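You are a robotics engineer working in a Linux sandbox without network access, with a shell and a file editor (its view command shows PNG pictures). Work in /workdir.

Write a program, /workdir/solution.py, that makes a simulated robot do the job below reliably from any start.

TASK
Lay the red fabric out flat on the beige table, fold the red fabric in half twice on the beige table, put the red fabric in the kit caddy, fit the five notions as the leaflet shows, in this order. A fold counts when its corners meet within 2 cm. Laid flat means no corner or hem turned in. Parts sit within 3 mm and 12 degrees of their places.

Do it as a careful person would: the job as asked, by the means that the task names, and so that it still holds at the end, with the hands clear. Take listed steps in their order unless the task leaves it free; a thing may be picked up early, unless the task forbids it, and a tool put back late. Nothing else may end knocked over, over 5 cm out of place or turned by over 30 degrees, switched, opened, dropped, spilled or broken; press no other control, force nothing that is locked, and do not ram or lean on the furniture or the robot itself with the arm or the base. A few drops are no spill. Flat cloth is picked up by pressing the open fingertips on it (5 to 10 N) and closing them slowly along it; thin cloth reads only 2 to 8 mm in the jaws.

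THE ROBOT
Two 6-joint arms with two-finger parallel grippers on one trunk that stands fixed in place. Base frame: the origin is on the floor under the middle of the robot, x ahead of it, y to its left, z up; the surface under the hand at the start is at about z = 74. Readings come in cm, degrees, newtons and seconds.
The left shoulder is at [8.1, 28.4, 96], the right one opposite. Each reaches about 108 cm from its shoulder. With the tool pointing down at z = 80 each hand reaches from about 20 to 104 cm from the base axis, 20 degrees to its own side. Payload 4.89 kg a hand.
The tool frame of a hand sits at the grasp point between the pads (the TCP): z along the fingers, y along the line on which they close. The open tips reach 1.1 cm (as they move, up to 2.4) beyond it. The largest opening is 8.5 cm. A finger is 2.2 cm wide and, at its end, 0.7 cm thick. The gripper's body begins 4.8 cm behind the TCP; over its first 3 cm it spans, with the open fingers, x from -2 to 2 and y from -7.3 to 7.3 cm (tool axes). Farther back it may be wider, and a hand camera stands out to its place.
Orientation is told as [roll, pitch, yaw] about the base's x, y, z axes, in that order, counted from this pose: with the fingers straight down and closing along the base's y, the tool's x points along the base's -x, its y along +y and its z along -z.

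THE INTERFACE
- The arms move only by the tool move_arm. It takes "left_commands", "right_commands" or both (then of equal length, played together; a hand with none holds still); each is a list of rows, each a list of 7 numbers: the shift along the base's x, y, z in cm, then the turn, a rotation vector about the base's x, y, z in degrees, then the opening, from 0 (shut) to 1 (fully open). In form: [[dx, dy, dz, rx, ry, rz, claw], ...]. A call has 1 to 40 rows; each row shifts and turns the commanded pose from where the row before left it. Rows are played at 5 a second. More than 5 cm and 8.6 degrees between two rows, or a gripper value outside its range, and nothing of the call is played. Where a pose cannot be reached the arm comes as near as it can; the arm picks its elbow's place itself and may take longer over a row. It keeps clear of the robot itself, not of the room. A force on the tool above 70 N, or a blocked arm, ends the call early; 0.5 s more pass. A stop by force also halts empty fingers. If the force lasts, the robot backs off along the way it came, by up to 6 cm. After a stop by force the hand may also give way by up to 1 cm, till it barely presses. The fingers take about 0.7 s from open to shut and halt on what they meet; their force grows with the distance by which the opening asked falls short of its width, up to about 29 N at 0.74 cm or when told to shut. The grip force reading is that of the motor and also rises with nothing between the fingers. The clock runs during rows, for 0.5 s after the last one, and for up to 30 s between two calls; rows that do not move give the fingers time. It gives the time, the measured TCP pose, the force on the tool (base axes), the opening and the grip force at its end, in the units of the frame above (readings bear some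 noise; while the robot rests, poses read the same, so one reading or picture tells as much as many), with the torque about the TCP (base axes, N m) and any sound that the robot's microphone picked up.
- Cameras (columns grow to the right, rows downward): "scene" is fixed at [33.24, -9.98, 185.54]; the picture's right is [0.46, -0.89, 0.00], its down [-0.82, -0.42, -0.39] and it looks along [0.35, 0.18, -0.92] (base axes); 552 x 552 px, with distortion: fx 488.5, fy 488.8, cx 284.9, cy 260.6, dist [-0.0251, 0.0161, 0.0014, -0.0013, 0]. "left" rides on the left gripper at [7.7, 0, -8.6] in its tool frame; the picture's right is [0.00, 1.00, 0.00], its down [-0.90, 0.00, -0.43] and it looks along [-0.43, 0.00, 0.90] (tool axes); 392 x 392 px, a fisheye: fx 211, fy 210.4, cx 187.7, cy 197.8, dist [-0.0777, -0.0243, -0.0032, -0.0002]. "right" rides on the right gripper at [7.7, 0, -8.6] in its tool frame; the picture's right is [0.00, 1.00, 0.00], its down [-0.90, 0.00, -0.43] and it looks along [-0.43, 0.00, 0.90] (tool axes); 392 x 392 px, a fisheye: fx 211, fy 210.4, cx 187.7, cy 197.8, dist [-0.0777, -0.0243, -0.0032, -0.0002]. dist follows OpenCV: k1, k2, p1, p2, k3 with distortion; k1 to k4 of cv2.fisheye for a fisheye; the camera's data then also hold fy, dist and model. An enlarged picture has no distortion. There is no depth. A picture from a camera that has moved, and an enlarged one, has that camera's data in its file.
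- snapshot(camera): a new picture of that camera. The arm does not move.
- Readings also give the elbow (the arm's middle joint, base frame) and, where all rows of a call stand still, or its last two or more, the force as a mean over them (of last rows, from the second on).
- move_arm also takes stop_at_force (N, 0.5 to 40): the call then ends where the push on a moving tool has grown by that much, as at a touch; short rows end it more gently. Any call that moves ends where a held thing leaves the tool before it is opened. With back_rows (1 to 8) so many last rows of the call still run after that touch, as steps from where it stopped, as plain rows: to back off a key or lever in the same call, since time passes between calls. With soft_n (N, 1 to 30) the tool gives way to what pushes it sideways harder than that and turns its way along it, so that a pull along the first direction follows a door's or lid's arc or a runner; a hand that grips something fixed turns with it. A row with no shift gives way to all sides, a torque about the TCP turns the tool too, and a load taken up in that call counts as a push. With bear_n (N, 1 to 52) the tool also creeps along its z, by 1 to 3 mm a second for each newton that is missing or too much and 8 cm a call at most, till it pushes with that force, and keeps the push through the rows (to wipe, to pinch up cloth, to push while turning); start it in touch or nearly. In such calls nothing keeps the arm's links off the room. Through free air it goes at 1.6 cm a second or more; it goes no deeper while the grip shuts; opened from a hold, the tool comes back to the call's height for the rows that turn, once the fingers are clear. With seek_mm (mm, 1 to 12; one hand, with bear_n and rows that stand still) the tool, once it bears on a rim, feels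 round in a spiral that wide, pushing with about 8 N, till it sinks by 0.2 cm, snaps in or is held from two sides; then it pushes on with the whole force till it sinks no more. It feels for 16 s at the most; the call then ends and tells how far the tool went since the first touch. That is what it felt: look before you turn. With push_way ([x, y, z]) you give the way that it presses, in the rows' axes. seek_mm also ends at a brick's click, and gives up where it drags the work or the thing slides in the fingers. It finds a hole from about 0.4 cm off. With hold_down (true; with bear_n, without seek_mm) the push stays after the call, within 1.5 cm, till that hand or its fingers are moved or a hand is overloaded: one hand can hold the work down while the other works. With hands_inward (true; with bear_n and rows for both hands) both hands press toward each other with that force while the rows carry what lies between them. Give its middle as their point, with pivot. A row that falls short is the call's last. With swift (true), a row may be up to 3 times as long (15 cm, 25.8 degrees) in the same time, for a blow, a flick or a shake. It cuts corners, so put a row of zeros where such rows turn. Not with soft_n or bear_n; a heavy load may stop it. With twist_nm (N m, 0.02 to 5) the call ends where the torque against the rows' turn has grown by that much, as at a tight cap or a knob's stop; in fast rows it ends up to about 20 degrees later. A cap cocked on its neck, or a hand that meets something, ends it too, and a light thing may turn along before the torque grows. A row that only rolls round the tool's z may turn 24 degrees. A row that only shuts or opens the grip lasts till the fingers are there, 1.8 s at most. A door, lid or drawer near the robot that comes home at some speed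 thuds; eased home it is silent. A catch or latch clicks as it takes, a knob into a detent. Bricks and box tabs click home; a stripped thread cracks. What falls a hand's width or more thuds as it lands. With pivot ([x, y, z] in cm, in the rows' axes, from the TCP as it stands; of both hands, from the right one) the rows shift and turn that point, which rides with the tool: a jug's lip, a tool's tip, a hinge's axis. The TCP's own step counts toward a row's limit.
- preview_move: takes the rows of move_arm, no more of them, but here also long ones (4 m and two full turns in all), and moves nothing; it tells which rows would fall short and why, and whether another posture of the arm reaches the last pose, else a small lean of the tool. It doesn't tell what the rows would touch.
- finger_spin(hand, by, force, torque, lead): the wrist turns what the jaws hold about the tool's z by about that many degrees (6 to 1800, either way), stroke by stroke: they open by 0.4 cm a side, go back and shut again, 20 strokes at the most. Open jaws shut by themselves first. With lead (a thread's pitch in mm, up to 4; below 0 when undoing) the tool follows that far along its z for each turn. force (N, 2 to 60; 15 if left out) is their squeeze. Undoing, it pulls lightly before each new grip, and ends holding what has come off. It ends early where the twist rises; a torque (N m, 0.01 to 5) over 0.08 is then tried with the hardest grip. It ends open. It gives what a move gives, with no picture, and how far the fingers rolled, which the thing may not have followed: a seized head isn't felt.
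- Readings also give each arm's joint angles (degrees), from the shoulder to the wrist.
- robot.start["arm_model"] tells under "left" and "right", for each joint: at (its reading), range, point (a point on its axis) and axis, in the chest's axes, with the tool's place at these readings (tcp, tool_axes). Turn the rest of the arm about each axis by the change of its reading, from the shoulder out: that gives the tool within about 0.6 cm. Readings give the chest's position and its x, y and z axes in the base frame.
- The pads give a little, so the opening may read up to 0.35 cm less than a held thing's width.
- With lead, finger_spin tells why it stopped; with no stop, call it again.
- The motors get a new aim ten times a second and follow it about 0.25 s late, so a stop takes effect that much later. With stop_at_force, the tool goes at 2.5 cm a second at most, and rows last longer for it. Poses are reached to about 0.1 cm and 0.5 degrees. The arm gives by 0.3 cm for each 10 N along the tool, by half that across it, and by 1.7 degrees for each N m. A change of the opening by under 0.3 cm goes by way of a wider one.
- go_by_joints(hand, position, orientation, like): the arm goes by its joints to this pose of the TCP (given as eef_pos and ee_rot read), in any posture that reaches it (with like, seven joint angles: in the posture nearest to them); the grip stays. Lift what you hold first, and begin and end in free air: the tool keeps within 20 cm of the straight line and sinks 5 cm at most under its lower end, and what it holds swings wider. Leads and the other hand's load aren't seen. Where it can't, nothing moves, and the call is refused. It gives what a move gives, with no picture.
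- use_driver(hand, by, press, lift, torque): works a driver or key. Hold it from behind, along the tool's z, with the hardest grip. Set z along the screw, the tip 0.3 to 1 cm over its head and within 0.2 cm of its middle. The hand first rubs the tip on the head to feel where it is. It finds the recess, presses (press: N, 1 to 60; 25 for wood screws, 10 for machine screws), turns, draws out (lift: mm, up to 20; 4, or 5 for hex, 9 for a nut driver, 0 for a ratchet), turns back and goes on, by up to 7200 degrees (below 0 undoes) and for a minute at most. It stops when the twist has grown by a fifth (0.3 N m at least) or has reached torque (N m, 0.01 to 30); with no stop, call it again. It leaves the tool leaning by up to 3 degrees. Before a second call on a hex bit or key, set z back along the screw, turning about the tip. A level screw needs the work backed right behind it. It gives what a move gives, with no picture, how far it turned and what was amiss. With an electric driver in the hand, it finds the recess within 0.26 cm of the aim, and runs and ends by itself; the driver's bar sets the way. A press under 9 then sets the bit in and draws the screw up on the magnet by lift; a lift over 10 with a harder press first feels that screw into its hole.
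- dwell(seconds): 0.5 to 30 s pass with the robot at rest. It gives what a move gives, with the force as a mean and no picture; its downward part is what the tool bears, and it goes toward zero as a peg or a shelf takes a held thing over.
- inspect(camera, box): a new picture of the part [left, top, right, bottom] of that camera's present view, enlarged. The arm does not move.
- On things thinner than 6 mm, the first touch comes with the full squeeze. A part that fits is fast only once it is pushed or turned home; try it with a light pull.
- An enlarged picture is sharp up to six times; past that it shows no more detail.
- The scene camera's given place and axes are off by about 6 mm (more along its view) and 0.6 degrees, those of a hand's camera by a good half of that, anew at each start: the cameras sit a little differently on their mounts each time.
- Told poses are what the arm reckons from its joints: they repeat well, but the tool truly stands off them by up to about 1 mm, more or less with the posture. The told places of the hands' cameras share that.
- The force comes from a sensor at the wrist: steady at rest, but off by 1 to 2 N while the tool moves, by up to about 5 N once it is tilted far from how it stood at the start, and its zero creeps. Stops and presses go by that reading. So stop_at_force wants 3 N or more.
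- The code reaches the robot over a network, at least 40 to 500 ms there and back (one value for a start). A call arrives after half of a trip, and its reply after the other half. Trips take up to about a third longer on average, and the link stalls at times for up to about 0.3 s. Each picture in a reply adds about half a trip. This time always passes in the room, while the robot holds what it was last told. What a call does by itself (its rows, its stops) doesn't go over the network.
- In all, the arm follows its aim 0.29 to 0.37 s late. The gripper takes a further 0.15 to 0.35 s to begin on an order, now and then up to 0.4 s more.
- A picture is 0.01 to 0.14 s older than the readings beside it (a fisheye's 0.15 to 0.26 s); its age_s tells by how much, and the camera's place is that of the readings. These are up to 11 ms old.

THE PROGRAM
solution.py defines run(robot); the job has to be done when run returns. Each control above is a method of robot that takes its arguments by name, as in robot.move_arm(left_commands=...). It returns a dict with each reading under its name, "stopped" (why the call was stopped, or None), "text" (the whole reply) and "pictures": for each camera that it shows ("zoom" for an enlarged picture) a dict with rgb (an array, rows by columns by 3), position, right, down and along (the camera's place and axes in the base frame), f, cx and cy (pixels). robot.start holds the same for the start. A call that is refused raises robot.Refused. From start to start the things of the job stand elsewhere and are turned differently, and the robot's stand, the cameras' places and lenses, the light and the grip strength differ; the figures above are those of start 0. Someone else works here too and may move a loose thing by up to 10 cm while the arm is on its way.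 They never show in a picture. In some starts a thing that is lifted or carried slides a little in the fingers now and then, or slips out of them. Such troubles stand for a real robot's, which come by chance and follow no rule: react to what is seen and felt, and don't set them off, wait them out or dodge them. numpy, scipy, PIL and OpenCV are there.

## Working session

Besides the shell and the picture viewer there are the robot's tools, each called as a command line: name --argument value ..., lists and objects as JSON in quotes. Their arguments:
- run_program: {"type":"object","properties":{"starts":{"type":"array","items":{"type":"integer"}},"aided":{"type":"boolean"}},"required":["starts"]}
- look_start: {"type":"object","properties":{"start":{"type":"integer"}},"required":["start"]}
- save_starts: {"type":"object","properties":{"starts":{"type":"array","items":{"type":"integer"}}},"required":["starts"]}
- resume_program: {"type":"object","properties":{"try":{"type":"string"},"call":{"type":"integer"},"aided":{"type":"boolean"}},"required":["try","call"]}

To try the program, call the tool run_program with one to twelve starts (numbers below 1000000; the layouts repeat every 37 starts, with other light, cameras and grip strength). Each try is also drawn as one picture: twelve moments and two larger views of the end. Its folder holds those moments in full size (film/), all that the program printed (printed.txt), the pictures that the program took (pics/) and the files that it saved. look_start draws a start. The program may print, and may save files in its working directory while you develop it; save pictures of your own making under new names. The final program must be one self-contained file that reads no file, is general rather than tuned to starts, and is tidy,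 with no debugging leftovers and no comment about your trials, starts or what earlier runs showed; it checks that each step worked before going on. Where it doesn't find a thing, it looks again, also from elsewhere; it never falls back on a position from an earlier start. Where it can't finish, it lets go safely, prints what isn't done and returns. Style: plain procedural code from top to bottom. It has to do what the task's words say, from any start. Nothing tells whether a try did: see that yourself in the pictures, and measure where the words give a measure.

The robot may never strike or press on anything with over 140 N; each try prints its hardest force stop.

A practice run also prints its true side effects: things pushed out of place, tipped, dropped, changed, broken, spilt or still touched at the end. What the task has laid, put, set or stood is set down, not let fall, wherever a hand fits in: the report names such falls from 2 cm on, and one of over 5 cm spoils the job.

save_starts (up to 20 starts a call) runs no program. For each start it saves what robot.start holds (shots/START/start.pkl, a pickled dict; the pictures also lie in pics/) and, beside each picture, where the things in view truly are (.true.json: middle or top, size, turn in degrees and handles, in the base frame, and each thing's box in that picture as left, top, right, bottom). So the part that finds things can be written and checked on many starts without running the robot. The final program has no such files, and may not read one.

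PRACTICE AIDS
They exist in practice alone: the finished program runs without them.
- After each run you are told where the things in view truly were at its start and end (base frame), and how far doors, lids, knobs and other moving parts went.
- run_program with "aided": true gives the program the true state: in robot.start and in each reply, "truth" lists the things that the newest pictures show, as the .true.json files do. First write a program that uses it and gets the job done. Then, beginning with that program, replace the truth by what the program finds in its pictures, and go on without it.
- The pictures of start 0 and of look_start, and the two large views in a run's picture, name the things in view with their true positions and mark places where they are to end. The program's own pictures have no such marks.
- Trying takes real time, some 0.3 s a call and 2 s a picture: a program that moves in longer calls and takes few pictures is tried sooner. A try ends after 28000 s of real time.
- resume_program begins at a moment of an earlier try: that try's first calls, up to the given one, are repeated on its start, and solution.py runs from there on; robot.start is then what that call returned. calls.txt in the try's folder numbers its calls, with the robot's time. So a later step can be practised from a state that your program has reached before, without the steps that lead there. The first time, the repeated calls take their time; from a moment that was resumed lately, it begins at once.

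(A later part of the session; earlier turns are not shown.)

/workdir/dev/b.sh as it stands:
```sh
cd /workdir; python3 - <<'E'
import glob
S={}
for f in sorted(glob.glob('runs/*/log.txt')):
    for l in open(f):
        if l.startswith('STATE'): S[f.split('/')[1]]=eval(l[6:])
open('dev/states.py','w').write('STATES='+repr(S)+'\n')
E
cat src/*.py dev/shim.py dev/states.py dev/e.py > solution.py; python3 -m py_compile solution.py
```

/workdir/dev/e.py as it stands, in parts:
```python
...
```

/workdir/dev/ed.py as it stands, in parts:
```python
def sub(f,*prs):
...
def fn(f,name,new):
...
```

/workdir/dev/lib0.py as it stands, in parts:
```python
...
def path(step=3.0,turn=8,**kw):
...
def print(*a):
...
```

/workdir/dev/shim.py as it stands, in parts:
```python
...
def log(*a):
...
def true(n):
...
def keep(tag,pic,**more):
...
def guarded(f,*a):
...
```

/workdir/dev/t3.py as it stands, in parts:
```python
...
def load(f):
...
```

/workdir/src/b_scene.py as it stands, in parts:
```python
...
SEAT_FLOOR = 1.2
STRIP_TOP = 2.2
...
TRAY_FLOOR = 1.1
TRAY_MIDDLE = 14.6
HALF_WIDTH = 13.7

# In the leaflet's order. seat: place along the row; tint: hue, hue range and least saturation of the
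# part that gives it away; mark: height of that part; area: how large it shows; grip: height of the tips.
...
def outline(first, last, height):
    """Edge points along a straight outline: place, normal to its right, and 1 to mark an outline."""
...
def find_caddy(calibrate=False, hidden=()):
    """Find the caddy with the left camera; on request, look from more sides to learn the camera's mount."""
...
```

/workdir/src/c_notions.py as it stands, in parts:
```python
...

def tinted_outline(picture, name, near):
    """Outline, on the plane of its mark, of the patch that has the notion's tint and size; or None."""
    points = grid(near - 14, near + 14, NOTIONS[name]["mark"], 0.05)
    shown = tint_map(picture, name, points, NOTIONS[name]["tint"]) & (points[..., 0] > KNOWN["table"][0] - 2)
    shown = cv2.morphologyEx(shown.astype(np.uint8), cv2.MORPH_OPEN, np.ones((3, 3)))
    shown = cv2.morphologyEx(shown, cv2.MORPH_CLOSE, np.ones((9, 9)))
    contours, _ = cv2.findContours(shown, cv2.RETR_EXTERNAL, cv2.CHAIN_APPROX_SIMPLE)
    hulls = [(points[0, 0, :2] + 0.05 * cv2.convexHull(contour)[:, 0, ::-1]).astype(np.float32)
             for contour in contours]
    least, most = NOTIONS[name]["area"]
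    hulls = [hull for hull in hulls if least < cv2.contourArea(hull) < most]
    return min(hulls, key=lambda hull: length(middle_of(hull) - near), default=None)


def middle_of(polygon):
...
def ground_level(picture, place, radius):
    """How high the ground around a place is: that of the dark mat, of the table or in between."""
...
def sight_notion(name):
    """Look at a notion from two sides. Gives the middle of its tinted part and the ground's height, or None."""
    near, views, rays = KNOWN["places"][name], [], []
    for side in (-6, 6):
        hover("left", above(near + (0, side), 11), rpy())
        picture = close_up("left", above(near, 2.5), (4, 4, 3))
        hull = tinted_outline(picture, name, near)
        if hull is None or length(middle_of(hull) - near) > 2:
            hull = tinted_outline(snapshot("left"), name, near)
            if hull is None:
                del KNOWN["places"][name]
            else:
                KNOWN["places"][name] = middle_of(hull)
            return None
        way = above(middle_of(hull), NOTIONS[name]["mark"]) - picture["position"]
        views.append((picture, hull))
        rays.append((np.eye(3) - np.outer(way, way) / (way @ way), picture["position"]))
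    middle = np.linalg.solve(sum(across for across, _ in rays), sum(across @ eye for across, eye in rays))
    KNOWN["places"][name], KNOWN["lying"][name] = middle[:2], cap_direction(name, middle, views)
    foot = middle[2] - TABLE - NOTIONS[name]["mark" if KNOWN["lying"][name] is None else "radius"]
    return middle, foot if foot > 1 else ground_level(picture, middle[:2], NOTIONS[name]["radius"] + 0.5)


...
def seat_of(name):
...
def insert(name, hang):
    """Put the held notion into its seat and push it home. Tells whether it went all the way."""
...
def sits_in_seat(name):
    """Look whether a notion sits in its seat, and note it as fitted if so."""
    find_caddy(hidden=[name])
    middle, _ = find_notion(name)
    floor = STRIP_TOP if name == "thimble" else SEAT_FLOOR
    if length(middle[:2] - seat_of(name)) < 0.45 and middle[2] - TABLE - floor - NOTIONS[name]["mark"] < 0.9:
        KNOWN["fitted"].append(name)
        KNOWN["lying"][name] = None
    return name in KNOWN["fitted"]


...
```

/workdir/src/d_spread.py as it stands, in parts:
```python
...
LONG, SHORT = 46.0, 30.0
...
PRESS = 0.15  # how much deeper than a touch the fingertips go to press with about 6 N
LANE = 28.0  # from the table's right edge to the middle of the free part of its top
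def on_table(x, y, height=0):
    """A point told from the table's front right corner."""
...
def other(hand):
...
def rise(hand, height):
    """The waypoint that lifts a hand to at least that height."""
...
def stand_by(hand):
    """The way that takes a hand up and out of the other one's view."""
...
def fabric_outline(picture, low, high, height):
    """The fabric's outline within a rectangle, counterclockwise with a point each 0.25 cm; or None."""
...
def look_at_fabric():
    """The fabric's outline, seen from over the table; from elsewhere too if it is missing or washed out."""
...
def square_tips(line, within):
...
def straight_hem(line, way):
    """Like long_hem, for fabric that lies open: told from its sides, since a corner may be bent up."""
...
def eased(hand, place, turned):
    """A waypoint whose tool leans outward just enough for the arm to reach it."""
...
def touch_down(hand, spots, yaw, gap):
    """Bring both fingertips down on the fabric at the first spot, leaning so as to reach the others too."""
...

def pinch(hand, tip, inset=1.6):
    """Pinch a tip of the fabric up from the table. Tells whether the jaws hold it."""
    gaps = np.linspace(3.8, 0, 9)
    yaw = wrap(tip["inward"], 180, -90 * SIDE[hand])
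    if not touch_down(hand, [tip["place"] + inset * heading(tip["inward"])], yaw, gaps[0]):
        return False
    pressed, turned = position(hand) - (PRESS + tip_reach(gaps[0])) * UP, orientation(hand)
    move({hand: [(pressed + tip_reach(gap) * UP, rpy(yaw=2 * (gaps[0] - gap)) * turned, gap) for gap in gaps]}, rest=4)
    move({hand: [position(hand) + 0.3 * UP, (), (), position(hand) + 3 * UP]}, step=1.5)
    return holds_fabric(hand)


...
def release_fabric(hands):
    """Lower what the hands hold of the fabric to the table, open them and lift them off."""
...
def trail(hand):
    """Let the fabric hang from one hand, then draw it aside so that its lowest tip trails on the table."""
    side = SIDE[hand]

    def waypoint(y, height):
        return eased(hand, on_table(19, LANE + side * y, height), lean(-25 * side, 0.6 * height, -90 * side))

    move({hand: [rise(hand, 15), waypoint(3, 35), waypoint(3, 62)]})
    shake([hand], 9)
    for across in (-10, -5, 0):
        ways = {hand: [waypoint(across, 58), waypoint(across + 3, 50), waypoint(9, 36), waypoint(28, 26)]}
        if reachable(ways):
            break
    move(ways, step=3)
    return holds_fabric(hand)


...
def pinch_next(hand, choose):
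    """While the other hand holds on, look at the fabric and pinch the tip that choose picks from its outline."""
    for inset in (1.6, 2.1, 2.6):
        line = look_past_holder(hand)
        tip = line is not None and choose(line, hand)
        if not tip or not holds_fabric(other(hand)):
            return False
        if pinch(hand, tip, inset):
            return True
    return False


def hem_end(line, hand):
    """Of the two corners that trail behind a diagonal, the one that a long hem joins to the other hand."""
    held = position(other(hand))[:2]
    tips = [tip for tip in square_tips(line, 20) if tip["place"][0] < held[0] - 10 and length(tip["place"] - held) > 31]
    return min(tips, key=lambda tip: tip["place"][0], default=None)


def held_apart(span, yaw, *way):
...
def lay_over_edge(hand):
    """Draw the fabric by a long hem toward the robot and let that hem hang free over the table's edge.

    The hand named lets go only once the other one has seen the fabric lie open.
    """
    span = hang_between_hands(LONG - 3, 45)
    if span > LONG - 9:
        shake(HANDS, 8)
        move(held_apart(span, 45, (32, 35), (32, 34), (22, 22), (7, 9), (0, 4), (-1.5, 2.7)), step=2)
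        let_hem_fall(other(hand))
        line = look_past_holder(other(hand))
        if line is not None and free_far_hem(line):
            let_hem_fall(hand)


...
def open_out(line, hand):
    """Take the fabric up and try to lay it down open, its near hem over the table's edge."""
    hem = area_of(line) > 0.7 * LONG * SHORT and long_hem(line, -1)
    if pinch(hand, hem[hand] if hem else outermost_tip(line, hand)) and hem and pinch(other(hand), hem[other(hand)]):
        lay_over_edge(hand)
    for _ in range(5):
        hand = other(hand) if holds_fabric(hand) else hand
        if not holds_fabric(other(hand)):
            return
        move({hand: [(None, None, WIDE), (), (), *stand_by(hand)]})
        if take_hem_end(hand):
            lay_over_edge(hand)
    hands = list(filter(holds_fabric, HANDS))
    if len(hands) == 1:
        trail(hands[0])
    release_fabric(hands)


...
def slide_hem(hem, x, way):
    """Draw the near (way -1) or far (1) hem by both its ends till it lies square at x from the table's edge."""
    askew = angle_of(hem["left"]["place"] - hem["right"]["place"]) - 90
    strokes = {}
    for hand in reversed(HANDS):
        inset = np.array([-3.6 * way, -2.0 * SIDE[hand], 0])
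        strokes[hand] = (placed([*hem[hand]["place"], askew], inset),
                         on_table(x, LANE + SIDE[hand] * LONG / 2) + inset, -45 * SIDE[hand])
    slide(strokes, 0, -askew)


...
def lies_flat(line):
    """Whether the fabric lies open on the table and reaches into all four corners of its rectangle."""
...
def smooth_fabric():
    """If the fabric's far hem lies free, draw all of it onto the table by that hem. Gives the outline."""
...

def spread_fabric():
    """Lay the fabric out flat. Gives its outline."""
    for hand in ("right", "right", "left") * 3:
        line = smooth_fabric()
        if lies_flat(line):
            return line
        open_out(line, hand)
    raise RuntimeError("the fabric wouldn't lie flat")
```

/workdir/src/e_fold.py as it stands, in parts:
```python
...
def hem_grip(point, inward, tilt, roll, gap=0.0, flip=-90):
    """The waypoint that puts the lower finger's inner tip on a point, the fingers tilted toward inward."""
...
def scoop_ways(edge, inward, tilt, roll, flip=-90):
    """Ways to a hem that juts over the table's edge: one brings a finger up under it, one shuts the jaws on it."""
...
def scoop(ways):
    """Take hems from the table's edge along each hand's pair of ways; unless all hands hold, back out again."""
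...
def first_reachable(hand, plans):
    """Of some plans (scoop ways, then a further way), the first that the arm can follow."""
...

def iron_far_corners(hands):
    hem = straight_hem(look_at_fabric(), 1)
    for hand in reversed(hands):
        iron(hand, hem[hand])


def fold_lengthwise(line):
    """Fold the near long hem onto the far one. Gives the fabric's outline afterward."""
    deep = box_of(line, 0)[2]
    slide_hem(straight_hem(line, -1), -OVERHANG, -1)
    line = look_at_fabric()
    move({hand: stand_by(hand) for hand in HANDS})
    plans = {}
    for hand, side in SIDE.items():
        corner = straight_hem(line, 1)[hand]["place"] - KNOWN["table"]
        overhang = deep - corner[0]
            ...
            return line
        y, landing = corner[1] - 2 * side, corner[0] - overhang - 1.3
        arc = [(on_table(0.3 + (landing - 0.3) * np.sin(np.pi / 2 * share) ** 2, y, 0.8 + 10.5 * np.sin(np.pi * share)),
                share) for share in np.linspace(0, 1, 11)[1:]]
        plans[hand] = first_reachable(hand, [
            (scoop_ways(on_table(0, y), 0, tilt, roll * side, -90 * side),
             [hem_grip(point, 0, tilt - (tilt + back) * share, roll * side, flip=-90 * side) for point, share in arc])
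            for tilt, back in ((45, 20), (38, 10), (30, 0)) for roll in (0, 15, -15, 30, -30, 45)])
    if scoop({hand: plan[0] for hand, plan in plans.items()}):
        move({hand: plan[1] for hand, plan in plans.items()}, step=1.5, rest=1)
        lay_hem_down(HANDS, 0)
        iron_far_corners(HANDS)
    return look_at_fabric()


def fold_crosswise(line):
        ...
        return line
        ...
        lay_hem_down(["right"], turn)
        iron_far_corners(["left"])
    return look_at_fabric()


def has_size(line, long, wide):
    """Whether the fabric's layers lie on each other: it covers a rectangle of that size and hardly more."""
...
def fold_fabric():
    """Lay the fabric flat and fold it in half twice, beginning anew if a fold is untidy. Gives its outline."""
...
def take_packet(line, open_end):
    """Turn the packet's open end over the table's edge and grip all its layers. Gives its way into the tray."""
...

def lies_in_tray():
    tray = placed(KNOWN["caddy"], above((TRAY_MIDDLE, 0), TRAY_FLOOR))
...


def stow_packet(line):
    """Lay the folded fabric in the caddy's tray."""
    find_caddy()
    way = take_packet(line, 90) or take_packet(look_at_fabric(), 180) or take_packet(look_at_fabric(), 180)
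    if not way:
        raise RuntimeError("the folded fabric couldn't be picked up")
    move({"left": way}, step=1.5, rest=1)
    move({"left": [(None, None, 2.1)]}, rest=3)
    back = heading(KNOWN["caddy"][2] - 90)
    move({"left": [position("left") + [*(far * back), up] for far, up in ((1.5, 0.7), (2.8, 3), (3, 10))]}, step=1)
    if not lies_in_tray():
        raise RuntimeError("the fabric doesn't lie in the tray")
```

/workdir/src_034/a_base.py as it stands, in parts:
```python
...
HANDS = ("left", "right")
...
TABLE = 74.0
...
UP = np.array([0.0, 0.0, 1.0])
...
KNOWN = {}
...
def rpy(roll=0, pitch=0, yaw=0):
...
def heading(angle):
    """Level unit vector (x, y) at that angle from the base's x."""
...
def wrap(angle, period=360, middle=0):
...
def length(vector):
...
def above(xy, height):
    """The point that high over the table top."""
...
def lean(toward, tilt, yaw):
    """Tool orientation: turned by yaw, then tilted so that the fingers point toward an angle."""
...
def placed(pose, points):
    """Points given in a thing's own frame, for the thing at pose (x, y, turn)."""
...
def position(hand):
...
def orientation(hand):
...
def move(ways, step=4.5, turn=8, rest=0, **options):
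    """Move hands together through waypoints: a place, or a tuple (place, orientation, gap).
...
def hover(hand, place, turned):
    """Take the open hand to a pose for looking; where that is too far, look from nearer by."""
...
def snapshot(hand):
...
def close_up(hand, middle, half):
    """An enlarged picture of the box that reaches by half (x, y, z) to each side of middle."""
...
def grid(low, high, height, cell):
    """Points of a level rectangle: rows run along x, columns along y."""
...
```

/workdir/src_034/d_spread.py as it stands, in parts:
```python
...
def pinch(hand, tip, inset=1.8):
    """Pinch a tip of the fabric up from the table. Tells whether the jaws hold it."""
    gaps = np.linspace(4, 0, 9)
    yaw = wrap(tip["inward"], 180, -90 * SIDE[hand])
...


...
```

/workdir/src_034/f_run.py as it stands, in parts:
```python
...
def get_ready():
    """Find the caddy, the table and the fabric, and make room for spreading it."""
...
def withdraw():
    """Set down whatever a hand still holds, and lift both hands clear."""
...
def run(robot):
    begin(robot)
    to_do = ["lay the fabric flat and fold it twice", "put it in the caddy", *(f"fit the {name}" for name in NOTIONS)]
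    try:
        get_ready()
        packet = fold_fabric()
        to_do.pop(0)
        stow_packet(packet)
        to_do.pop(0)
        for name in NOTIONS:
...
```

```bash
cd /workdir && cp -r src src_036 && python3 - <<'E'
import sys; sys.path.insert(0,'dev')
from ed import *
B,C,D,F,R='src/b_scene.py','src/c_notions.py','src/d_spread.py','src/e_fold.py','src/f_run.py'
s=open(B).read(); a=s.index("# In the leaflet's order"); b=s.index('WOOD = ')
s=s[:a]+'''# In the leaflet's order. seat: place along the row; grip: height of the fingertips on it; tint: hue, hue range
# and least saturation of the part that gives it away; area: how large that part shows; mark: how high it shows
# over the foot; seated: how high it may show over the table once fitted; barrel: its length on a pen.
NOTIONS = {
    "tape measure": dict(seat=2.7, radius=2.5, height=2.2, grip=1.15,
                         tint=(60, 17, 0.35), area=(14, 30), mark=2.0, seated=3.45),
    "pincushion": dict(seat=9.8, radius=2.4, height=4.1, grip=1.2,
                       tint=(125, 40, 0.18), area=(0.3, 2), mark=4.0, seated=5.45),
    "chalk liner": dict(seat=-7.1, radius=0.75, height=6.0, grip=2.6,
                        tint=(217, 20, 0.3), area=(0.8, 9), mark=2.0, seated=5.0, barrel=4.0),
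    "glue pen": dict(seat=-3.0, radius=1.0, height=7.2, grip=3.4,
                     tint=(278, 34, 0.2), area=(1.5, 14), mark=2.3, seated=5.6, barrel=5.0),
    "thimble": dict(seat=-11.0, radius=1.0, height=2.3, grip=0.45,
                    tint=(47, 8.5, 0.52), area=(1.5, 7), mark=1.0, seated=4.6),
}
'''+s[b:]
open(B,'w').write(s)
sub(C,('''def tinted_outline(picture, name, near):
    """Outline, on the plane of its mark, of the patch that has the notion's tint and size; or None."""
    points = grid(near - 14, near + 14, NOTIONS[name]["mark"], 0.05)''','''def mark_height(name, place):
    """About how high a notion's tinted part is if it stands at that place."""
    x, y, _ = rpy(yaw=-KNOWN["caddy"][2]).apply([*(place - KNOWN["caddy"][:2]), 0])
    return NOTIONS[name]["mark"] + STRIP_TOP * (x > -4 and abs(y) < HALF_WIDTH)


def tinted_outline(picture, name, near):
    """Outline, on the plane of its mark, of the patch that has the notion's tint and size; or None."""
    points = grid(near - 14, near + 14, mark_height(name, near), 0.05)'''),
 ('above(middle_of(hull), NOTIONS[name]["mark"])','above(middle_of(hull), mark_height(name, near))'),
 ('return middle, foot if foot > 1 else ground_level(picture, middle[:2], NOTIONS[name]["radius"] + 0.5)',
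  'if foot > 1:\n        return middle, min(foot, STRIP_TOP)\n    return middle, ground_level(picture, middle[:2], NOTIONS[name]["radius"] + 0.5)'),
 ('''    floor = STRIP_TOP if name == "thimble" else SEAT_FLOOR
    if length(middle[:2] - seat_of(name)) < 0.45 and middle[2] - TABLE - floor - NOTIONS[name]["mark"] < 0.9:''',
  '''    if length(middle[:2] - seat_of(name)) < 0.5 and middle[2] - TABLE < NOTIONS[name]["seated"]:'''))
sub(D,('def pinch(hand, tip, inset=1.6)','def pinch(hand, tip, inset=1.85)'),('np.linspace(3.8, 0, 9)','np.linspace(4, 0, 9)'),('(1.6, 2.1, 2.6)','(1.85, 2.25, 2.65)'),
 ('[waypoint(across, 58), waypoint(across + 3, 50), waypoint(9, 36), waypoint(28, 26)]}','[waypoint(across, 58), waypoint(across + 3, 53), waypoint(10, 46), waypoint(28, 39),\n                       waypoint(34 - 4 * side, 30)]}'),
 ('(32, 35), (32, 34), (22, 22), (7, 9), (0, 4), (-1.5, 2.7)','(36, 35), (34, 31), (24, 27), (12, 20), (3, 9), (-0.5, 4), (-1.5, 2.7)'),
 ('''    hands = list(filter(holds_fabric, HANDS))
    if len(hands) == 1:
        trail(hands[0])
    release_fabric(hands)
''',''),
 ('''            for hand in reversed(HANDS):
                for way in (1, -1):
                    iron(hand, straight_hem(line, way)[hand])
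''','''            iron_hems(line, (1, -1))
'''))
fn(D,'hem_end','''
def hem_end(line, hand):
    """Of the two corners that trail behind a diagonal, at best the one that a long hem joins to the other hand."""
    held = position(other(hand))[:2]
    tips = [tip for tip in square_tips(line, 20) if tip["place"][0] < held[0] - 10 and length(tip["place"] - held) > 24]
    return min(tips, key=lambda tip: (length(tip["place"] - held) < 31, tip["place"][0]), default=None)
''')
fn(D,'iron','''
def touch_corner(hand, corner):
    """Set the shut fingers on the fabric near a corner. Gives the stroke from there to the corner, or None."""
    spots = [above(corner["place"] + inset * heading(corner["inward"]), 0) for inset in (4.2, 1.2)]
    return spots[1] - spots[0] if touch_down(hand, spots, wrap(corner["inward"] + 90, 180), 0) else None


def iron(hand, corner):
    """Stroke a corner outward and press it down. The hand stays on it."""
    stroke = touch_corner(hand, corner)
    if stroke is not None:
        first, last = position(hand), position(hand) + stroke
        move({hand: [first + 0.35 * UP, (), last + 0.35 * UP, (), last - PRESS * UP]}, step=0.5, rest=3)


def iron_hems(line, ways):
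    """Iron the corners of the far (way 1) or near (-1) hem, the other hand holding the fabric down meanwhile."""
    touch_corner("left", straight_hem(line, 1)["left"])
    for way in ways:
        for hand in reversed(HANDS):
            iron(hand, straight_hem(line, way)[hand])
''')
fn(D,'spread_fabric','''
def put_fabric_down():
    """Leave whatever the hands hold of the fabric lying on the table."""
    hands = list(filter(holds_fabric, HANDS))
    if len(hands) == 1:
        trail(hands[0])
    release_fabric(hands)


def spread_fabric():
    """Lay the fabric out flat. Gives its outline."""
    for hand in ("right", "right", "left") * 4:
        try:
            line = smooth_fabric()
            if lies_flat(line):
                return line
            open_out(line, hand)
        except RuntimeError as trouble:
            print(f"Spreading the fabric anew, as {trouble}.")
        put_fabric_down()
    raise RuntimeError("the fabric wouldn't lie flat")
''')
fn(F,'iron_far_corners','')
sub(F,('        iron_far_corners(HANDS)\n','        iron_hems(look_at_fabric(), [1])\n'),
 ('        iron_far_corners(["left"])\n','        iron("left", straight_hem(look_at_fabric(), 1)["left"])\n'))
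s=open(F).read(); a=s.index('        y, landing = corner[1] - 2 * side'); b=s.index('    if scoop({hand: plan[0]')
s=s[:a]+'''        plans[hand] = first_reachable(hand, [
            hem_turn(corner[1], corner[0] - overhang - 1.3, side, tilt, back, roll)
            for tilt, back in ((45, 20), (38, 10), (30, 0)) for roll in (0, 15, -15, 30, -30, 45)])
'''+s[b:]
s=s.replace('def fold_lengthwise(line):','''def hem_turn(end, landing, side, tilt, back, roll):
    """The plan to scoop up the near hem close to its end and to turn it over in an arc till it is at landing."""
    y = end - side * (3.2 - 1.2 * np.tan(np.radians(roll)))
    arc = []
    for share in np.linspace(0, 1, 11)[1:]:
        point = on_table(0.3 + (landing - 0.3) * np.sin(np.pi / 2 * share) ** 2, y, 0.8 + 10.5 * np.sin(np.pi * share))
        arc.append(hem_grip(point, 0, tilt - (tilt + back) * share, roll * side, flip=-90 * side))
    return scoop_ways(on_table(0, y), 0, tilt, roll * side, -90 * side), arc


def fold_lengthwise(line):''')
open(F,'w').write(s)
fn(F,'lies_in_tray','''
def look_at_tray():
    """The outline of the fabric in and around the caddy, or None."""
    tray = placed(KNOWN["caddy"], above((TRAY_MIDDLE, 0), TRAY_FLOOR))
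    move({"left": [rise("left", 16)]})
    hover("left", tray + (6, 0, 22), rpy())
    return fabric_outline(snapshot("left"), tray - (30, 25, 0), tray + (20, 30, 0), TRAY_FLOOR + 0.7)


def lies_in_tray(line):
    axes = np.transpose([heading(KNOWN["caddy"][2]), heading(KNOWN["caddy"][2] + 90)])
    inside = np.all(abs((line - KNOWN["caddy"][:2]) @ axes - (TRAY_MIDDLE, 0)) < (10.5, HALF_WIDTH))
    return inside and has_size(line, LONG / 2, SHORT / 2)


def fetch_fabric():
    """Take fabric that lies badly in or by the caddy back to the free part of the table."""
    for inward in (-90, 0, -45):
        line = look_at_tray()
        if line is not None and pinch("left", dict(place=line.mean(0), inward=inward), inset=0):
            move({"left": [rise("left", 25), rise("left", 50)]}, step=2)
            move({"left": [eased("left", on_table(19, LANE, 50), orientation("left"))]}, step=2)
            return put_fabric_down()
''')
fn(F,'stow_packet','''
def stow_packet(line):
    """Lay the folded fabric in the caddy's tray. Tells whether it lies there, still folded."""
    find_caddy()
    way = take_packet(line, 90) or take_packet(look_at_fabric(), 180) or take_packet(look_at_fabric(), 180)
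    if not way:
        return False
    move({"left": way}, step=1.5, rest=1)
    move({"left": [(None, None, 2.1)]}, rest=3)
    back = heading(KNOWN["caddy"][2] - 90)
    move({"left": [position("left") + [*(far * back), up] for far, up in ((1.5, 0.7), (2.8, 3), (3, 10))]}, step=1)
    line = look_at_tray()
    return line is not None and lies_in_tray(line)


def put_fabric_away():
    for _ in range(3):
        if stow_packet(fold_fabric()):
            return
        fetch_fabric()
    raise RuntimeError("the fabric wouldn't stay folded on its way into the tray")
''')
sub(R,('["lay the fabric flat and fold it twice", "put it in the caddy", *(','["lay the fabric flat, fold it twice, put it in the caddy", *('),
('''        packet = fold_fabric()
        to_do.pop(0)
        stow_packet(packet)
''','''        put_fabric_away()
'''))
E
grep -n -A12 '^def lay_hem_down' src/e_fold.py
```

```text
45:def lay_hem_down(hands, inward):
46-    """Open the jaws a little and sweep on, so that the hem slips out and falls flat."""
47-    move({hand: [(None, None, 2.1)] for hand in hands}, rest=3)
48-    ways = {}
49-    for hand in hands:
50-        beyond = position(hand) + [*(4 * heading(inward)), 0.7]
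51-        ways[hand] = [eased(hand, place, orientation(hand)) for place in (beyond, beyond + 5 * UP)]
52-    move(ways, step=1)
53-
54-
55-def hem_turn(end, landing, side, tilt, back, roll):
56-    """The plan to scoop up the near hem close to its end and to turn it over in an arc till it is at landing."""
57-    y = end - side * (3.2 - 1.2 * np.tan(np.radians(roll)))
```

```bash
cd /workdir && python3 - <<'E'
import json,glob
for s in range(20):
    t=json.load(open(sorted(glob.glob(f'/workdir/shots/{s}/pics/*scene*.true.json'))[0])); t=t if isinstance(t,list) else t['things']
    print(s,[x['centre'][:2] for x in t if x['name'] in('red fabric','kit caddy') and 'centre' in x],[x['name'] for x in t if x.get('tilt',0)>10],end='; ')
E
cat > dev/e_full.py <<'E'
CAP=1250
class Cap(Exception): pass
_oo=take_hem_end
def take_hem_end(h):
    if KNOWN['readings']['time_s']>CAP-400: raise Cap()
    return _oo(h)
_sf=spread_fabric
def spread_fabric():
    if KNOWN['readings']['time_s']>CAP-500: raise Cap()
    return _sf()
_sn=sight_notion
def sight_notion(n):
    r=_sn(n)
    if r and length(r[0][:2]-seat_of(n))<3: log('> seat',n.split()[0],np.array([length(r[0][:2]-seat_of(n)),r[0][2]-TABLE]),'-> ')
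    return r
_lh=lay_hem_down
def lay_hem_down(hands,i):
    if len(hands)==2:
        for h in hands: keep('tip',close_up(h,position(h)-orientation(h).apply(UP),(3,3,1)))
    _lh(hands,i)
_mv=move
def move(ways,*a,**k):
    if list(ways)==['left'] and len(ways['left'])==9 and k.get('step')==1.5:
        w=ways['left']; _mv({'left':w[:4]},step=1.5)
        guarded(_mv,{'right':[(on_table(24,42,24),lean(90,55,90))]})
        for part in (w[4:6],w[6:8],w[8:]):
            keep('hang',close_up('right',position('left')-6*UP,(8,1,7))); _mv({'left':part},step=1.5)
        keep('hang',close_up('right',position('left'),(8,1,5))); return _mv({'right':stand_by('right')})
    return _mv(ways,*a,**k)
def experiment(robot):
    c0=np.array(true('red fabric')['centre'][:2])
    get_ready()
    guarded(put_fabric_away)
    if length(c0-(64.7,-17.1))<0.3: guarded(fetch_fabric); look_at_fabric()
    for n in NOTIONS:
        if KNOWN['readings']['time_s']<CAP: guarded(fit_notion,n)
    withdraw()
E
cp dev/e_full.py dev/e.py; bash dev/b.sh
```

```text
0 [[61.5, -8.0], [71.2, 35.0]] []; 1 [[60.2, -6.3], [66.2, 35.0]] []; 2 [[75.7, -6.9], [81.2, 30.0]] []; 3 [[64.8, -15.5], [71.2, 25.0]] ['fabric glue pen']; 4 [[63.1, -21.0], [76.2, 25.0]] []; 5 [[72.8, 0.6], [81.2, 40.0]] ['fabric glue pen']; 6 [[68.0, -15.0], [71.2, 25.0]] []; 7 [[68.1, -12.9], [81.2, 30.0]] ['fabric glue pen']; 8 [[64.7, -17.1], [71.2, 30.0]] []; 9 [[53.2, -10.6], [66.2, 30.0]] []; 10 [[73.2, -15.4], [76.2, 30.0]] []; 11 [[65.9, -4.6], [76.2, 35.0]] []; 12 [[67.4, -7.9], [76.2, 30.0]] []; 13 [[56.7, -12.3], [66.2, 30.0]] []; 14 [[73.6, -13.4], [81.2, 25.0]] []; 15 [[64.2, -15.2], [76.2, 30.0]] []; 16 [[83.6, -15.5], [86.2, 25.0]] ['brass thimble']; 17 [[78.4, -24.2], [81.2, 25.0]] []; 18 [[70.9, -16.6], [76.2, 30.0]] [];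 19 [[67.3, -19.6], [71.2, 25.0]] ['brass thimble']; 
```

run_program --starts '[0,6,7,8,10,12,14,15,16,17,18,19]' --aided true

```text
start 0: the program ran to its end; ended at 1368 s after 625 calls; force stops 0; side effects: none; picture: runs/037_start0/film.png
truly, at the start (base frame, cm): red fabric middle [61.5, -8.0, 76.2], its own corners [[68.5, -11.7, 77.2], [63.1, 2.4, 74.7], [61.7, -11.8, 78.9], [61.6, -22.7, 74.1]], 20% lying open; beige table top [86.5, 32.0, 74.0], turned 90.0 degrees; kit caddy top [75.3, 35.0, 75.1], turned -90.0 degrees; fabric glue pen middle [48.6, 20.8, 77.9], turned -83.0 degrees; round tape measure middle [50.8, 40.8, 75.4], turned -90.0 degrees; brass thimble middle [60.9, 12.0, 75.1], turned 162.0 degrees; pincushion middle [59.4, 59.6, 76.0], turned 153.0 degrees; chalk liner middle [64.2, 8.1, 77.0], turned -170.0 degrees; kit caddy middle [71.2, 35.0, 76.0], turned -90.0 degrees; black class mat middle [66.0, 35.0, 74.1], turned -90.0 degrees
truly, at the end (base frame, cm): red fabric middle [74.7, 35.3, 75.4], its own corners [[68.3, 24.2, 75.3], [68.0, 24.3, 75.2], [68.0, 24.5, 75.3], [68.2, 23.9, 75.1]], 26% lying open; beige table top [86.5, 32.0, 74.0], turned 90.0 degrees; kit caddy top [75.6, 35.0, 75.1], turned -90.0 degrees; fabric glue pen middle [61.0, 31.9, 78.7], turned -83.0 degrees; round tape measure middle [61.0, 37.7, 76.2], turned -90.0 degrees; brass thimble middle [61.0, 24.0, 77.3], turned -68.0 degrees; pincushion middle [61.0, 44.8, 77.1], turned 147.0 degrees; chalk liner middle [61.0, 27.8, 78.1], turned -170.0 degrees; black class mat middle [66.0, 35.0, 74.1], turned -90.0 degrees; kit caddy middle [71.5, 35.0, 76.0], turned -90.0 degrees

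start 6: the program ran to its end; ended at 1282 s after 577 calls; force stops 0; side effects: none; picture: runs/037_start6/film.png
truly, at the start (base frame, cm): red fabric middle [68.0, -15.0, 75.9], its own corners [[73.8, -20.8, 75.3], [74.1, -4.6, 74.1], [66.1, -21.0, 78.4], [62.0, -28.2, 74.1]], 19% lying open; beige table top [86.5, 22.0, 74.0], turned 90.0 degrees; kit caddy top [75.3, 25.0, 75.1], turned -90.0 degrees; fabric glue pen middle [45.4, 23.9, 77.9], turned 149.0 degrees; round tape measure middle [59.9, 3.3, 75.1], turned 33.0 degrees; brass thimble middle [54.1, 32.2, 75.4], turned 134.0 degrees; pincushion middle [49.2, 17.5, 76.3], turned 29.0 degrees; chalk liner middle [47.7, 33.4, 77.3], turned -117.0 degrees; kit caddy middle [71.2, 25.0, 76.0], turned -90.0 degrees; black class mat middle [66.0, 25.0, 74.1], turned -90.0 degrees
truly, at the end (base frame, cm): red fabric middle [74.6, 25.3, 75.5], its own corners [[68.9, 14.6, 77.7], [70.0, 15.6, 75.1], [67.9, 14.4, 77.1], [67.9, 14.3, 77.3]], 27% lying open; beige table top [86.5, 22.0, 74.0], turned 90.0 degrees; kit caddy top [75.4, 25.0, 75.1], turned -90.0 degrees; fabric glue pen middle [45.4, 23.9, 77.9], turned 149.0 degrees; round tape measure middle [60.7, 27.7, 76.2], turned 34.0 degrees; brass thimble middle [54.1, 32.2, 75.4], turned 134.0 degrees; pincushion middle [60.8, 34.8, 77.1], turned 29.0 degrees; chalk liner middle [47.7, 33.4, 77.3], turned -117.0 degrees; black class mat middle [66.0, 25.0, 74.1], turned -90.0 degrees; kit caddy middle [71.2, 25.0, 76.0], turned -90.0 degrees

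start 7: the program ran to its end; ended at 1117 s after 565 calls; force stops 0; side effects: none; picture: runs/037_start7/film.png
truly, at the start (base frame, cm): red fabric middle [68.1, -12.9, 76.4], its own corners [[74.7, -16.6, 76.0], [67.2, -3.0, 74.8], [70.3, -15.9, 79.8], [68.1, -28.7, 74.1]], 18% lying open; beige table top [96.5, 27.0, 74.0], turned 90.0 degrees; kit caddy top [85.3, 30.0, 75.1], turned -90.0 degrees; fabric glue pen middle [61.8, 48.6, 75.0], turned 0.0 degrees; round tape measure middle [68.9, 8.6, 75.1], turned 121.0 degrees; brass thimble middle [62.5, 34.4, 75.4], turned -14.0 degrees; pincushion middle [59.9, 18.4, 76.3], turned 143.0 degrees; chalk liner middle [56.8, 30.7, 77.3], turned -24.0 degrees; black class mat middle [76.0, 30.0, 74.1], turned -90.0 degrees; kit caddy middle [81.2, 30.0, 76.0], turned -90.0 degrees
truly, at the end (base frame, cm): red fabric middle [84.7, 30.0, 75.4], its own corners [[77.9, 18.9, 75.2], [77.7, 19.0, 76.2], [77.6, 19.4, 76.6], [78.1, 19.0, 75.1]], 27% lying open; beige table top [96.5, 27.0, 74.0], turned 90.0 degrees; kit caddy top [85.4, 30.0, 75.1], turned -90.0 degrees; fabric glue pen middle [70.7, 27.0, 78.7], turned 171.0 degrees; round tape measure middle [70.7, 32.6, 76.2], turned 121.0 degrees; brass thimble middle [70.6, 19.0, 77.3], turned -23.0 degrees; pincushion middle [70.7, 39.7, 77.1], turned 144.0 degrees; chalk liner middle [70.7, 22.9, 78.1], turned -24.0 degrees; black class mat middle [76.0, 30.0, 74.1], turned -90.0 degrees; kit caddy middle [81.3, 30.0, 76.0], turned -90.0 degrees

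start 8: the program ran to its end; ended at 981 s after 590 calls; force stops 0; side effects: none; picture: runs/037_start8/film.png
truly, at the start (base frame, cm): red fabric middle [64.7, -17.1, 76.2], its own corners [[71.7, -20.7, 76.1], [62.6, -6.5, 75.9], [66.2, -20.0, 78.2], [62.7, -33.9, 74.1]], 20% lying open; beige table top [86.5, 27.0, 74.0], turned 90.0 degrees; kit caddy top [75.3, 30.0, 75.1], turned -90.0 degrees; fabric glue pen middle [57.6, 51.7, 77.6], turned 114.0 degrees; round tape measure middle [50.8, 35.8, 75.4], turned -90.0 degrees; brass thimble middle [52.3, 49.6, 75.1], turned 129.0 degrees; pincushion middle [48.6, 20.6, 76.3], turned -22.0 degrees; chalk liner middle [45.7, 44.4, 77.3], turned 100.0 degrees; black class mat middle [66.0, 30.0, 74.1], turned -90.0 degrees; kit caddy middle [71.2, 30.0, 76.0], turned -90.0 degrees
truly, at the end (base frame, cm): red fabric middle [58.7, 12.7, 76.1], its own corners [[63.7, -5.3, 74.1], [58.9, 14.9, 74.0], [65.7, 14.6, 74.6], [65.8, 12.1, 74.1]], 25% lying open; beige table top [86.5, 27.0, 74.0], turned 90.0 degrees; kit caddy top [75.3, 29.8, 75.1], turned -92.0 degrees; fabric glue pen middle [60.5, 27.2, 78.7], turned 113.0 degrees; round tape measure middle [60.7, 33.0, 76.2], turned -93.0 degrees; brass thimble middle [53.3, 19.8, 75.9], turned 116.0 degrees; pincushion middle [61.0, 40.1, 77.1], turned -16.0 degrees; chalk liner middle [60.4, 23.2, 78.1], turned 100.0 degrees; black class mat middle [66.0, 30.0, 74.1], turned -90.0 degrees; kit caddy middle [71.1, 29.9, 76.0], turned -92.0 degrees
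EXC

start 10: the program ran to its end; ended at 947 s after 494 calls; force stops 0; side effects: none; picture: runs/037_start10/film.png
truly, at the start (base frame, cm): red fabric middle [73.2, -15.4, 75.9], its own corners [[80.1, -20.1, 75.1], [73.0, -2.6, 75.1], [70.7, -22.0, 77.6], [73.4, -31.2, 74.1]], 21% lying open; beige table top [91.5, 27.0, 74.0], turned 90.0 degrees; kit caddy top [80.3, 30.0, 75.1], turned -90.0 degrees; fabric glue pen middle [51.5, 33.7, 77.9], turned -167.0 degrees; round tape measure middle [56.8, 4.2, 75.1], turned 13.0 degrees; brass thimble middle [57.0, 52.1, 75.1], turned 93.0 degrees; pincushion middle [51.6, 27.0, 76.3], turned -40.0 degrees; chalk liner middle [55.9, 20.3, 77.3], turned -173.0 degrees; kit caddy middle [76.2, 30.0, 76.0], turned -90.0 degrees; black class mat middle [71.0, 30.0, 74.1], turned -90.0 degrees
truly, at the end (base frame, cm): red fabric middle [79.8, 29.5, 75.4], its own corners [[72.3, 18.9, 75.7], [73.7, 18.2, 75.2], [73.0, 18.2, 75.2], [72.4, 18.5, 75.1]], 27% lying open; beige table top [91.5, 27.0, 74.0], turned 90.0 degrees; kit caddy top [80.4, 30.0, 75.1], turned -90.0 degrees; fabric glue pen middle [65.7, 27.1, 78.7], turned -168.0 degrees; round tape measure middle [65.6, 32.7, 76.2], turned 13.0 degrees; brass thimble middle [65.6, 19.0, 77.3], turned 93.0 degrees; pincushion middle [65.6, 39.7, 77.1], turned -40.0 degrees; chalk liner middle [65.7, 22.9, 78.1], turned -173.0 degrees; black class mat middle [71.0, 30.0, 74.1], turned -90.0 degrees; kit caddy middle [76.2, 30.0, 76.0], turned -90.0 degrees

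start 12: the program ran to its end; ended at 1305 s after 656 calls; force stops 0; side effects: none; picture: runs/037_start12/film.png
truly, at the start (base frame, cm): red fabric middle [67.4, -7.9, 76.3], its own corners [[72.6, -13.9, 75.8], [69.8, 4.3, 74.2], [68.0, -12.8, 79.3], [63.4, -22.3, 74.1]], 19% lying open; beige table top [91.5, 27.0, 74.0], turned 90.0 degrees; kit caddy top [80.3, 30.0, 75.1], turned -90.0 degrees; fabric glue pen middle [68.7, 5.3, 77.6], turned 121.0 degrees; round tape measure middle [54.7, 40.6, 75.4], turned -54.0 degrees; brass thimble middle [52.6, 52.9, 75.1], turned -92.0 degrees; pincushion middle [52.6, 28.5, 76.3], turned 12.0 degrees; chalk liner middle [62.9, 9.9, 77.0], turned 21.0 degrees; black class mat middle [71.0, 30.0, 74.1], turned -90.0 degrees; kit caddy middle [76.2, 30.0, 76.0], turned -90.0 degrees
truly, at the end (base frame, cm): red fabric middle [53.6, -18.9, 74.1], its own corners [[69.8, -0.6, 74.1], [52.9, -35.5, 74.1], [59.2, -36.7, 75.0], [45.6, 3.0, 69.0]], 61% lying open; beige table top [91.5, 27.0, 74.0], turned 90.0 degrees; kit caddy top [80.4, 30.0, 75.1], turned -90.0 degrees; fabric glue pen middle [65.8, 27.0, 78.7], turned 106.0 degrees; round tape measure middle [65.8, 32.7, 76.2], turned -54.0 degrees; brass thimble middle [65.9, 19.0, 77.3], turned -92.0 degrees; pincushion middle [65.9, 39.7, 77.1], turned 11.0 degrees; chalk liner middle [65.8, 22.9, 78.1], turned 21.0 degrees; kit caddy middle [76.3, 30.0, 76.0], turned -90.0 degrees; black class mat middle [71.0, 30.0, 74.1], turned -90.0 degrees
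EXC
EXC

start 14: the program ran to its end; ended at 1027 s after 574 calls; force stops 0; side effects: none; picture: runs/037_start14/film.png
truly, at the start (base frame, cm): red fabric middle [73.6, -13.4, 76.6], its own corners [[77.9, -19.9, 74.3], [77.5, -2.1, 74.8], [77.1, -17.1, 79.1], [63.6, -24.8, 74.1]], 18% lying open; beige table top [96.5, 22.0, 74.0], turned 90.0 degrees; kit caddy top [85.3, 25.0, 75.1], turned -90.0 degrees; fabric glue pen middle [56.7, 17.2, 77.9], turned 140.0 degrees; round tape measure middle [61.2, 27.9, 75.4], turned 136.0 degrees; brass thimble middle [64.3, 51.0, 75.1], turned 21.0 degrees; pincushion middle [67.5, -1.2, 76.0], turned -160.0 degrees; chalk liner middle [60.7, 5.6, 77.0], turned 127.0 degrees; black class mat middle [76.0, 25.0, 74.1], turned -90.0 degrees; kit caddy middle [81.2, 25.0, 76.0], turned -90.0 degrees
truly, at the end (base frame, cm): red fabric middle [84.7, 24.8, 75.4], its own corners [[77.6, 14.3, 77.2], [78.6, 13.6, 75.1], [78.2, 13.7, 75.7], [77.8, 13.7, 76.2]], 26% lying open; beige table top [96.5, 22.0, 74.0], turned 90.0 degrees; kit caddy top [85.5, 25.0, 75.1], turned -90.0 degrees; fabric glue pen middle [70.9, 22.1, 78.7], turned 139.0 degrees; round tape measure middle [70.9, 27.7, 76.2], turned 136.0 degrees; brass thimble middle [70.9, 14.0, 77.3], turned 22.0 degrees; pincushion middle [71.0, 34.8, 77.1], turned -161.0 degrees; chalk liner middle [70.9, 17.9, 78.1], turned 142.0 degrees; black class mat middle [76.0, 25.0, 74.1], turned -90.0 degrees; kit caddy middle [81.4, 25.0, 76.0], turned -90.0 degrees

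start 15: the program ran to its end; ended at 948 s after 532 calls; force stops 0; side effects: none; picture: runs/037_start15/film.png
truly, at the start (base frame, cm): red fabric middle [64.2, -15.2, 76.4], its own corners [[71.9, -19.9, 74.6], [63.3, -3.8, 74.4], [65.9, -17.8, 77.8], [63.8, -30.4, 74.1]], 20% lying open; beige table top [91.5, 27.0, 74.0], turned 90.0 degrees; kit caddy top [80.3, 30.0, 75.1], turned -90.0 degrees; fabric glue pen middle [56.4, 20.7, 77.9], turned -10.0 degrees; round tape measure middle [55.8, 40.4, 75.4], turned -74.0 degrees; brass thimble middle [50.2, 33.3, 75.4], turned -89.0 degrees; pincushion middle [60.3, -2.3, 76.0], turned -180.0 degrees; chalk liner middle [59.2, 28.6, 77.3], turned -146.0 degrees; black class mat middle [71.0, 30.0, 74.1], turned -90.0 degrees; kit caddy middle [76.2, 30.0, 76.0], turned -90.0 degrees
truly, at the end (base frame, cm): red fabric middle [79.8, 30.0, 75.4], its own corners [[72.7, 18.7, 76.0], [73.1, 19.3, 75.1], [73.2, 19.0, 75.2], [72.8, 18.8, 75.2]], 25% lying open; beige table top [91.5, 27.0, 74.0], turned 90.0 degrees; kit caddy top [80.6, 30.0, 75.1], turned -90.0 degrees; fabric glue pen middle [65.9, 27.1, 78.7], turned -10.0 degrees; round tape measure middle [65.9, 32.9, 76.2], turned -74.0 degrees; brass thimble middle [65.8, 19.1, 77.3], turned -90.0 degrees; pincushion middle [66.0, 39.9, 77.1], turned 166.0 degrees; chalk liner middle [65.9, 23.1, 78.1], turned -71.0 degrees; black class mat middle [71.0, 30.0, 74.1], turned -90.0 degrees; kit caddy middle [76.4, 30.0, 76.0], turned -90.0 degrees

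start 16: the program ran to its end; ended at 1157 s after 568 calls; force stops 0; side effects: none; picture: runs/037_start16/film.png
truly, at the start (base frame, cm): red fabric middle [83.6, -15.5, 76.2], its own corners [[88.9, -21.0, 76.0], [85.4, -6.0, 74.6], [80.5, -19.4, 79.1], [75.9, -30.0, 74.1]], 20% lying open; beige table top [101.5, 22.0, 74.0], turned 90.0 degrees; kit caddy top [90.3, 25.0, 75.1], turned -90.0 degrees; fabric glue pen middle [68.6, 48.8, 77.6], turned 111.0 degrees; round tape measure middle [65.0, 9.2, 75.3], turned -61.0 degrees; brass thimble middle [65.1, 40.6, 75.3], turned 125.0 degrees; pincushion middle [65.8, 17.9, 76.3], turned -90.0 degrees; chalk liner middle [78.6, -1.6, 77.0], turned -139.0 degrees; black class mat middle [81.0, 25.0, 74.1], turned -90.0 degrees; kit caddy middle [86.2, 25.0, 76.0], turned -90.0 degrees
truly, at the end (base frame, cm): red fabric middle [89.8, 25.1, 75.4], its own corners [[83.0, 14.2, 75.7], [84.9, 15.2, 75.1], [83.1, 13.7, 75.1], [83.1, 14.0, 75.3]], 26% lying open; beige table top [101.5, 22.0, 74.0], turned 90.0 degrees; kit caddy top [90.4, 25.0, 75.1], turned -90.0 degrees; fabric glue pen middle [75.7, 21.9, 78.7], turned 111.0 degrees; round tape measure middle [75.6, 27.7, 76.2], turned -58.0 degrees; brass thimble middle [75.7, 14.0, 77.3], turned 115.0 degrees; pincushion middle [75.6, 34.8, 77.1], turned -90.0 degrees; chalk liner middle [75.7, 17.9, 78.1], turned -140.0 degrees; black class mat middle [81.0, 25.0, 74.1], turned -90.0 degrees; kit caddy middle [86.2, 25.0, 76.0], turned -90.0 degrees; leaflet middle [113.9, 7.1, 87.3], turned -92.0 degrees

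start 17: the program ran to its end; ended at 1061 s after 531 calls; force stops 0; side effects: none; picture: runs/037_start17/film.png
truly, at the start (base frame, cm): red fabric middle [78.4, -24.2, 76.4], its own corners [[87.4, -27.1, 75.1], [73.5, -16.4, 75.6], [82.8, -26.3, 77.5], [82.9, -38.8, 74.1]], 18% lying open; beige table top [96.5, 22.0, 74.0], turned 90.0 degrees; kit caddy top [85.3, 25.0, 75.1], turned -90.0 degrees; fabric glue pen middle [57.5, 11.3, 77.9], turned 66.0 degrees; round tape measure middle [57.6, 31.3, 75.4], turned -57.0 degrees; brass thimble middle [59.0, 53.5, 75.1], turned 107.0 degrees; pincushion middle [69.3, -4.4, 76.0], turned 141.0 degrees; chalk liner middle [61.6, 18.0, 77.3], turned -96.0 degrees; black class mat middle [76.0, 25.0, 74.1], turned -90.0 degrees; kit caddy middle [81.2, 25.0, 76.0], turned -90.0 degrees
truly, at the end (base frame, cm): red fabric middle [84.3, 25.3, 75.4], its own corners [[77.7, 14.7, 76.2], [77.4, 14.1, 75.2], [77.3, 14.0, 75.3], [77.4, 14.4, 75.5]], 26% lying open; beige table top [96.5, 22.0, 74.0], turned 90.0 degrees; kit caddy top [85.4, 25.0, 75.1], turned -90.0 degrees; fabric glue pen middle [70.6, 21.9, 78.7], turned 66.0 degrees; round tape measure middle [70.6, 27.6, 76.2], turned -57.0 degrees; brass thimble middle [70.7, 14.1, 77.3], turned 108.0 degrees; pincushion middle [70.7, 34.8, 77.1], turned 142.0 degrees; chalk liner middle [70.7, 18.0, 78.1], turned -97.0 degrees; black class mat middle [76.0, 25.0, 74.1], turned -90.0 degrees; kit caddy middle [81.2, 25.0, 76.0], turned -90.0 degrees

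start 18: the program ran to its end; ended at 902 s after 507 calls; force stops 0; side effects: none; picture: runs/037_start18/film.png
truly, at the start (base frame, cm): red fabric middle [70.9, -16.6, 76.4], its own corners [[78.6, -19.8, 76.8], [71.7, -7.0, 74.1], [73.7, -17.5, 78.2], [72.3, -33.3, 74.2]], 20% lying open; beige table top [91.5, 27.0, 74.0], turned 90.0 degrees; kit caddy top [80.3, 30.0, 75.1], turned -90.0 degrees; fabric glue pen middle [52.4, 29.3, 77.9], turned 153.0 degrees; round tape measure middle [52.5, 35.4, 75.4], turned 123.0 degrees; brass thimble middle [55.6, 18.2, 75.4], turned -60.0 degrees; pincushion middle [62.0, 53.4, 76.0], turned -31.0 degrees; chalk liner middle [54.7, 23.4, 77.3], turned 71.0 degrees; black class mat middle [71.0, 30.0, 74.1], turned -90.0 degrees; kit caddy middle [76.2, 30.0, 76.0], turned -90.0 degrees
truly, at the end (base frame, cm): red fabric middle [79.6, 29.7, 75.4], its own corners [[72.3, 19.0, 76.2], [73.1, 18.4, 75.1], [73.0, 18.2, 75.2], [72.8, 18.5, 75.2]], 27% lying open; beige table top [91.5, 27.0, 74.0], turned 90.0 degrees; kit caddy top [80.5, 30.0, 75.1], turned -90.0 degrees; fabric glue pen middle [65.7, 27.1, 78.7], turned 152.0 degrees; round tape measure middle [65.8, 32.7, 76.2], turned 123.0 degrees; brass thimble middle [65.8, 19.0, 77.3], turned -65.0 degrees; pincushion middle [65.8, 39.9, 77.1], turned -32.0 degrees; chalk liner middle [65.8, 23.0, 78.1], turned 71.0 degrees; black class mat middle [71.0, 30.0, 74.1], turned -90.0 degrees; kit caddy middle [76.3, 30.0, 76.0], turned -90.0 degrees

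start 19: the program ran to its end; ended at 881 s after 520 calls; force stops 0; side effects: none; picture: runs/037_start19/film.png
truly, at the start (base frame, cm): red fabric middle [67.3, -19.6, 76.2], its own corners [[74.5, -24.1, 75.7], [63.4, -9.4, 75.4], [68.3, -22.7, 78.7], [67.7, -35.6, 74.1]], 19% lying open; beige table top [86.5, 22.0, 74.0], turned 90.0 degrees; kit caddy top [75.3, 25.0, 75.1], turned -90.0 degrees; fabric glue pen middle [47.7, 25.4, 77.9], turned 9.0 degrees; round tape measure middle [59.5, 1.3, 75.1], turned -128.0 degrees; brass thimble middle [44.4, 18.9, 75.3], turned 121.0 degrees; pincushion middle [53.5, 44.7, 76.0], turned -54.0 degrees; chalk liner middle [47.9, 31.5, 77.3], turned -148.0 degrees; kit caddy middle [71.2, 25.0, 76.0], turned -90.0 degrees; black class mat middle [66.0, 25.0, 74.1], turned -90.0 degrees
truly, at the end (base frame, cm): red fabric middle [74.4, 25.1, 75.4], its own corners [[67.1, 14.2, 75.7], [68.3, 14.2, 75.1], [67.6, 13.9, 75.5], [67.0, 14.3, 75.6]], 26% lying open; beige table top [86.5, 22.0, 74.0], turned 90.0 degrees; kit caddy top [75.3, 25.0, 75.1], turned -90.0 degrees; fabric glue pen middle [60.6, 22.0, 78.7], turned 10.0 degrees; round tape measure middle [60.7, 27.7, 76.2], turned -127.0 degrees; brass thimble middle [60.6, 14.1, 77.3], turned 113.0 degrees; pincushion middle [60.6, 34.8, 77.1], turned -54.0 degrees; chalk liner middle [60.6, 17.9, 78.1], turned -148.0 degrees; black class mat middle [66.0, 25.0, 74.1], turned -90.0 degrees; kit caddy middle [71.2, 25.0, 76.0], turned -90.0 degrees
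```

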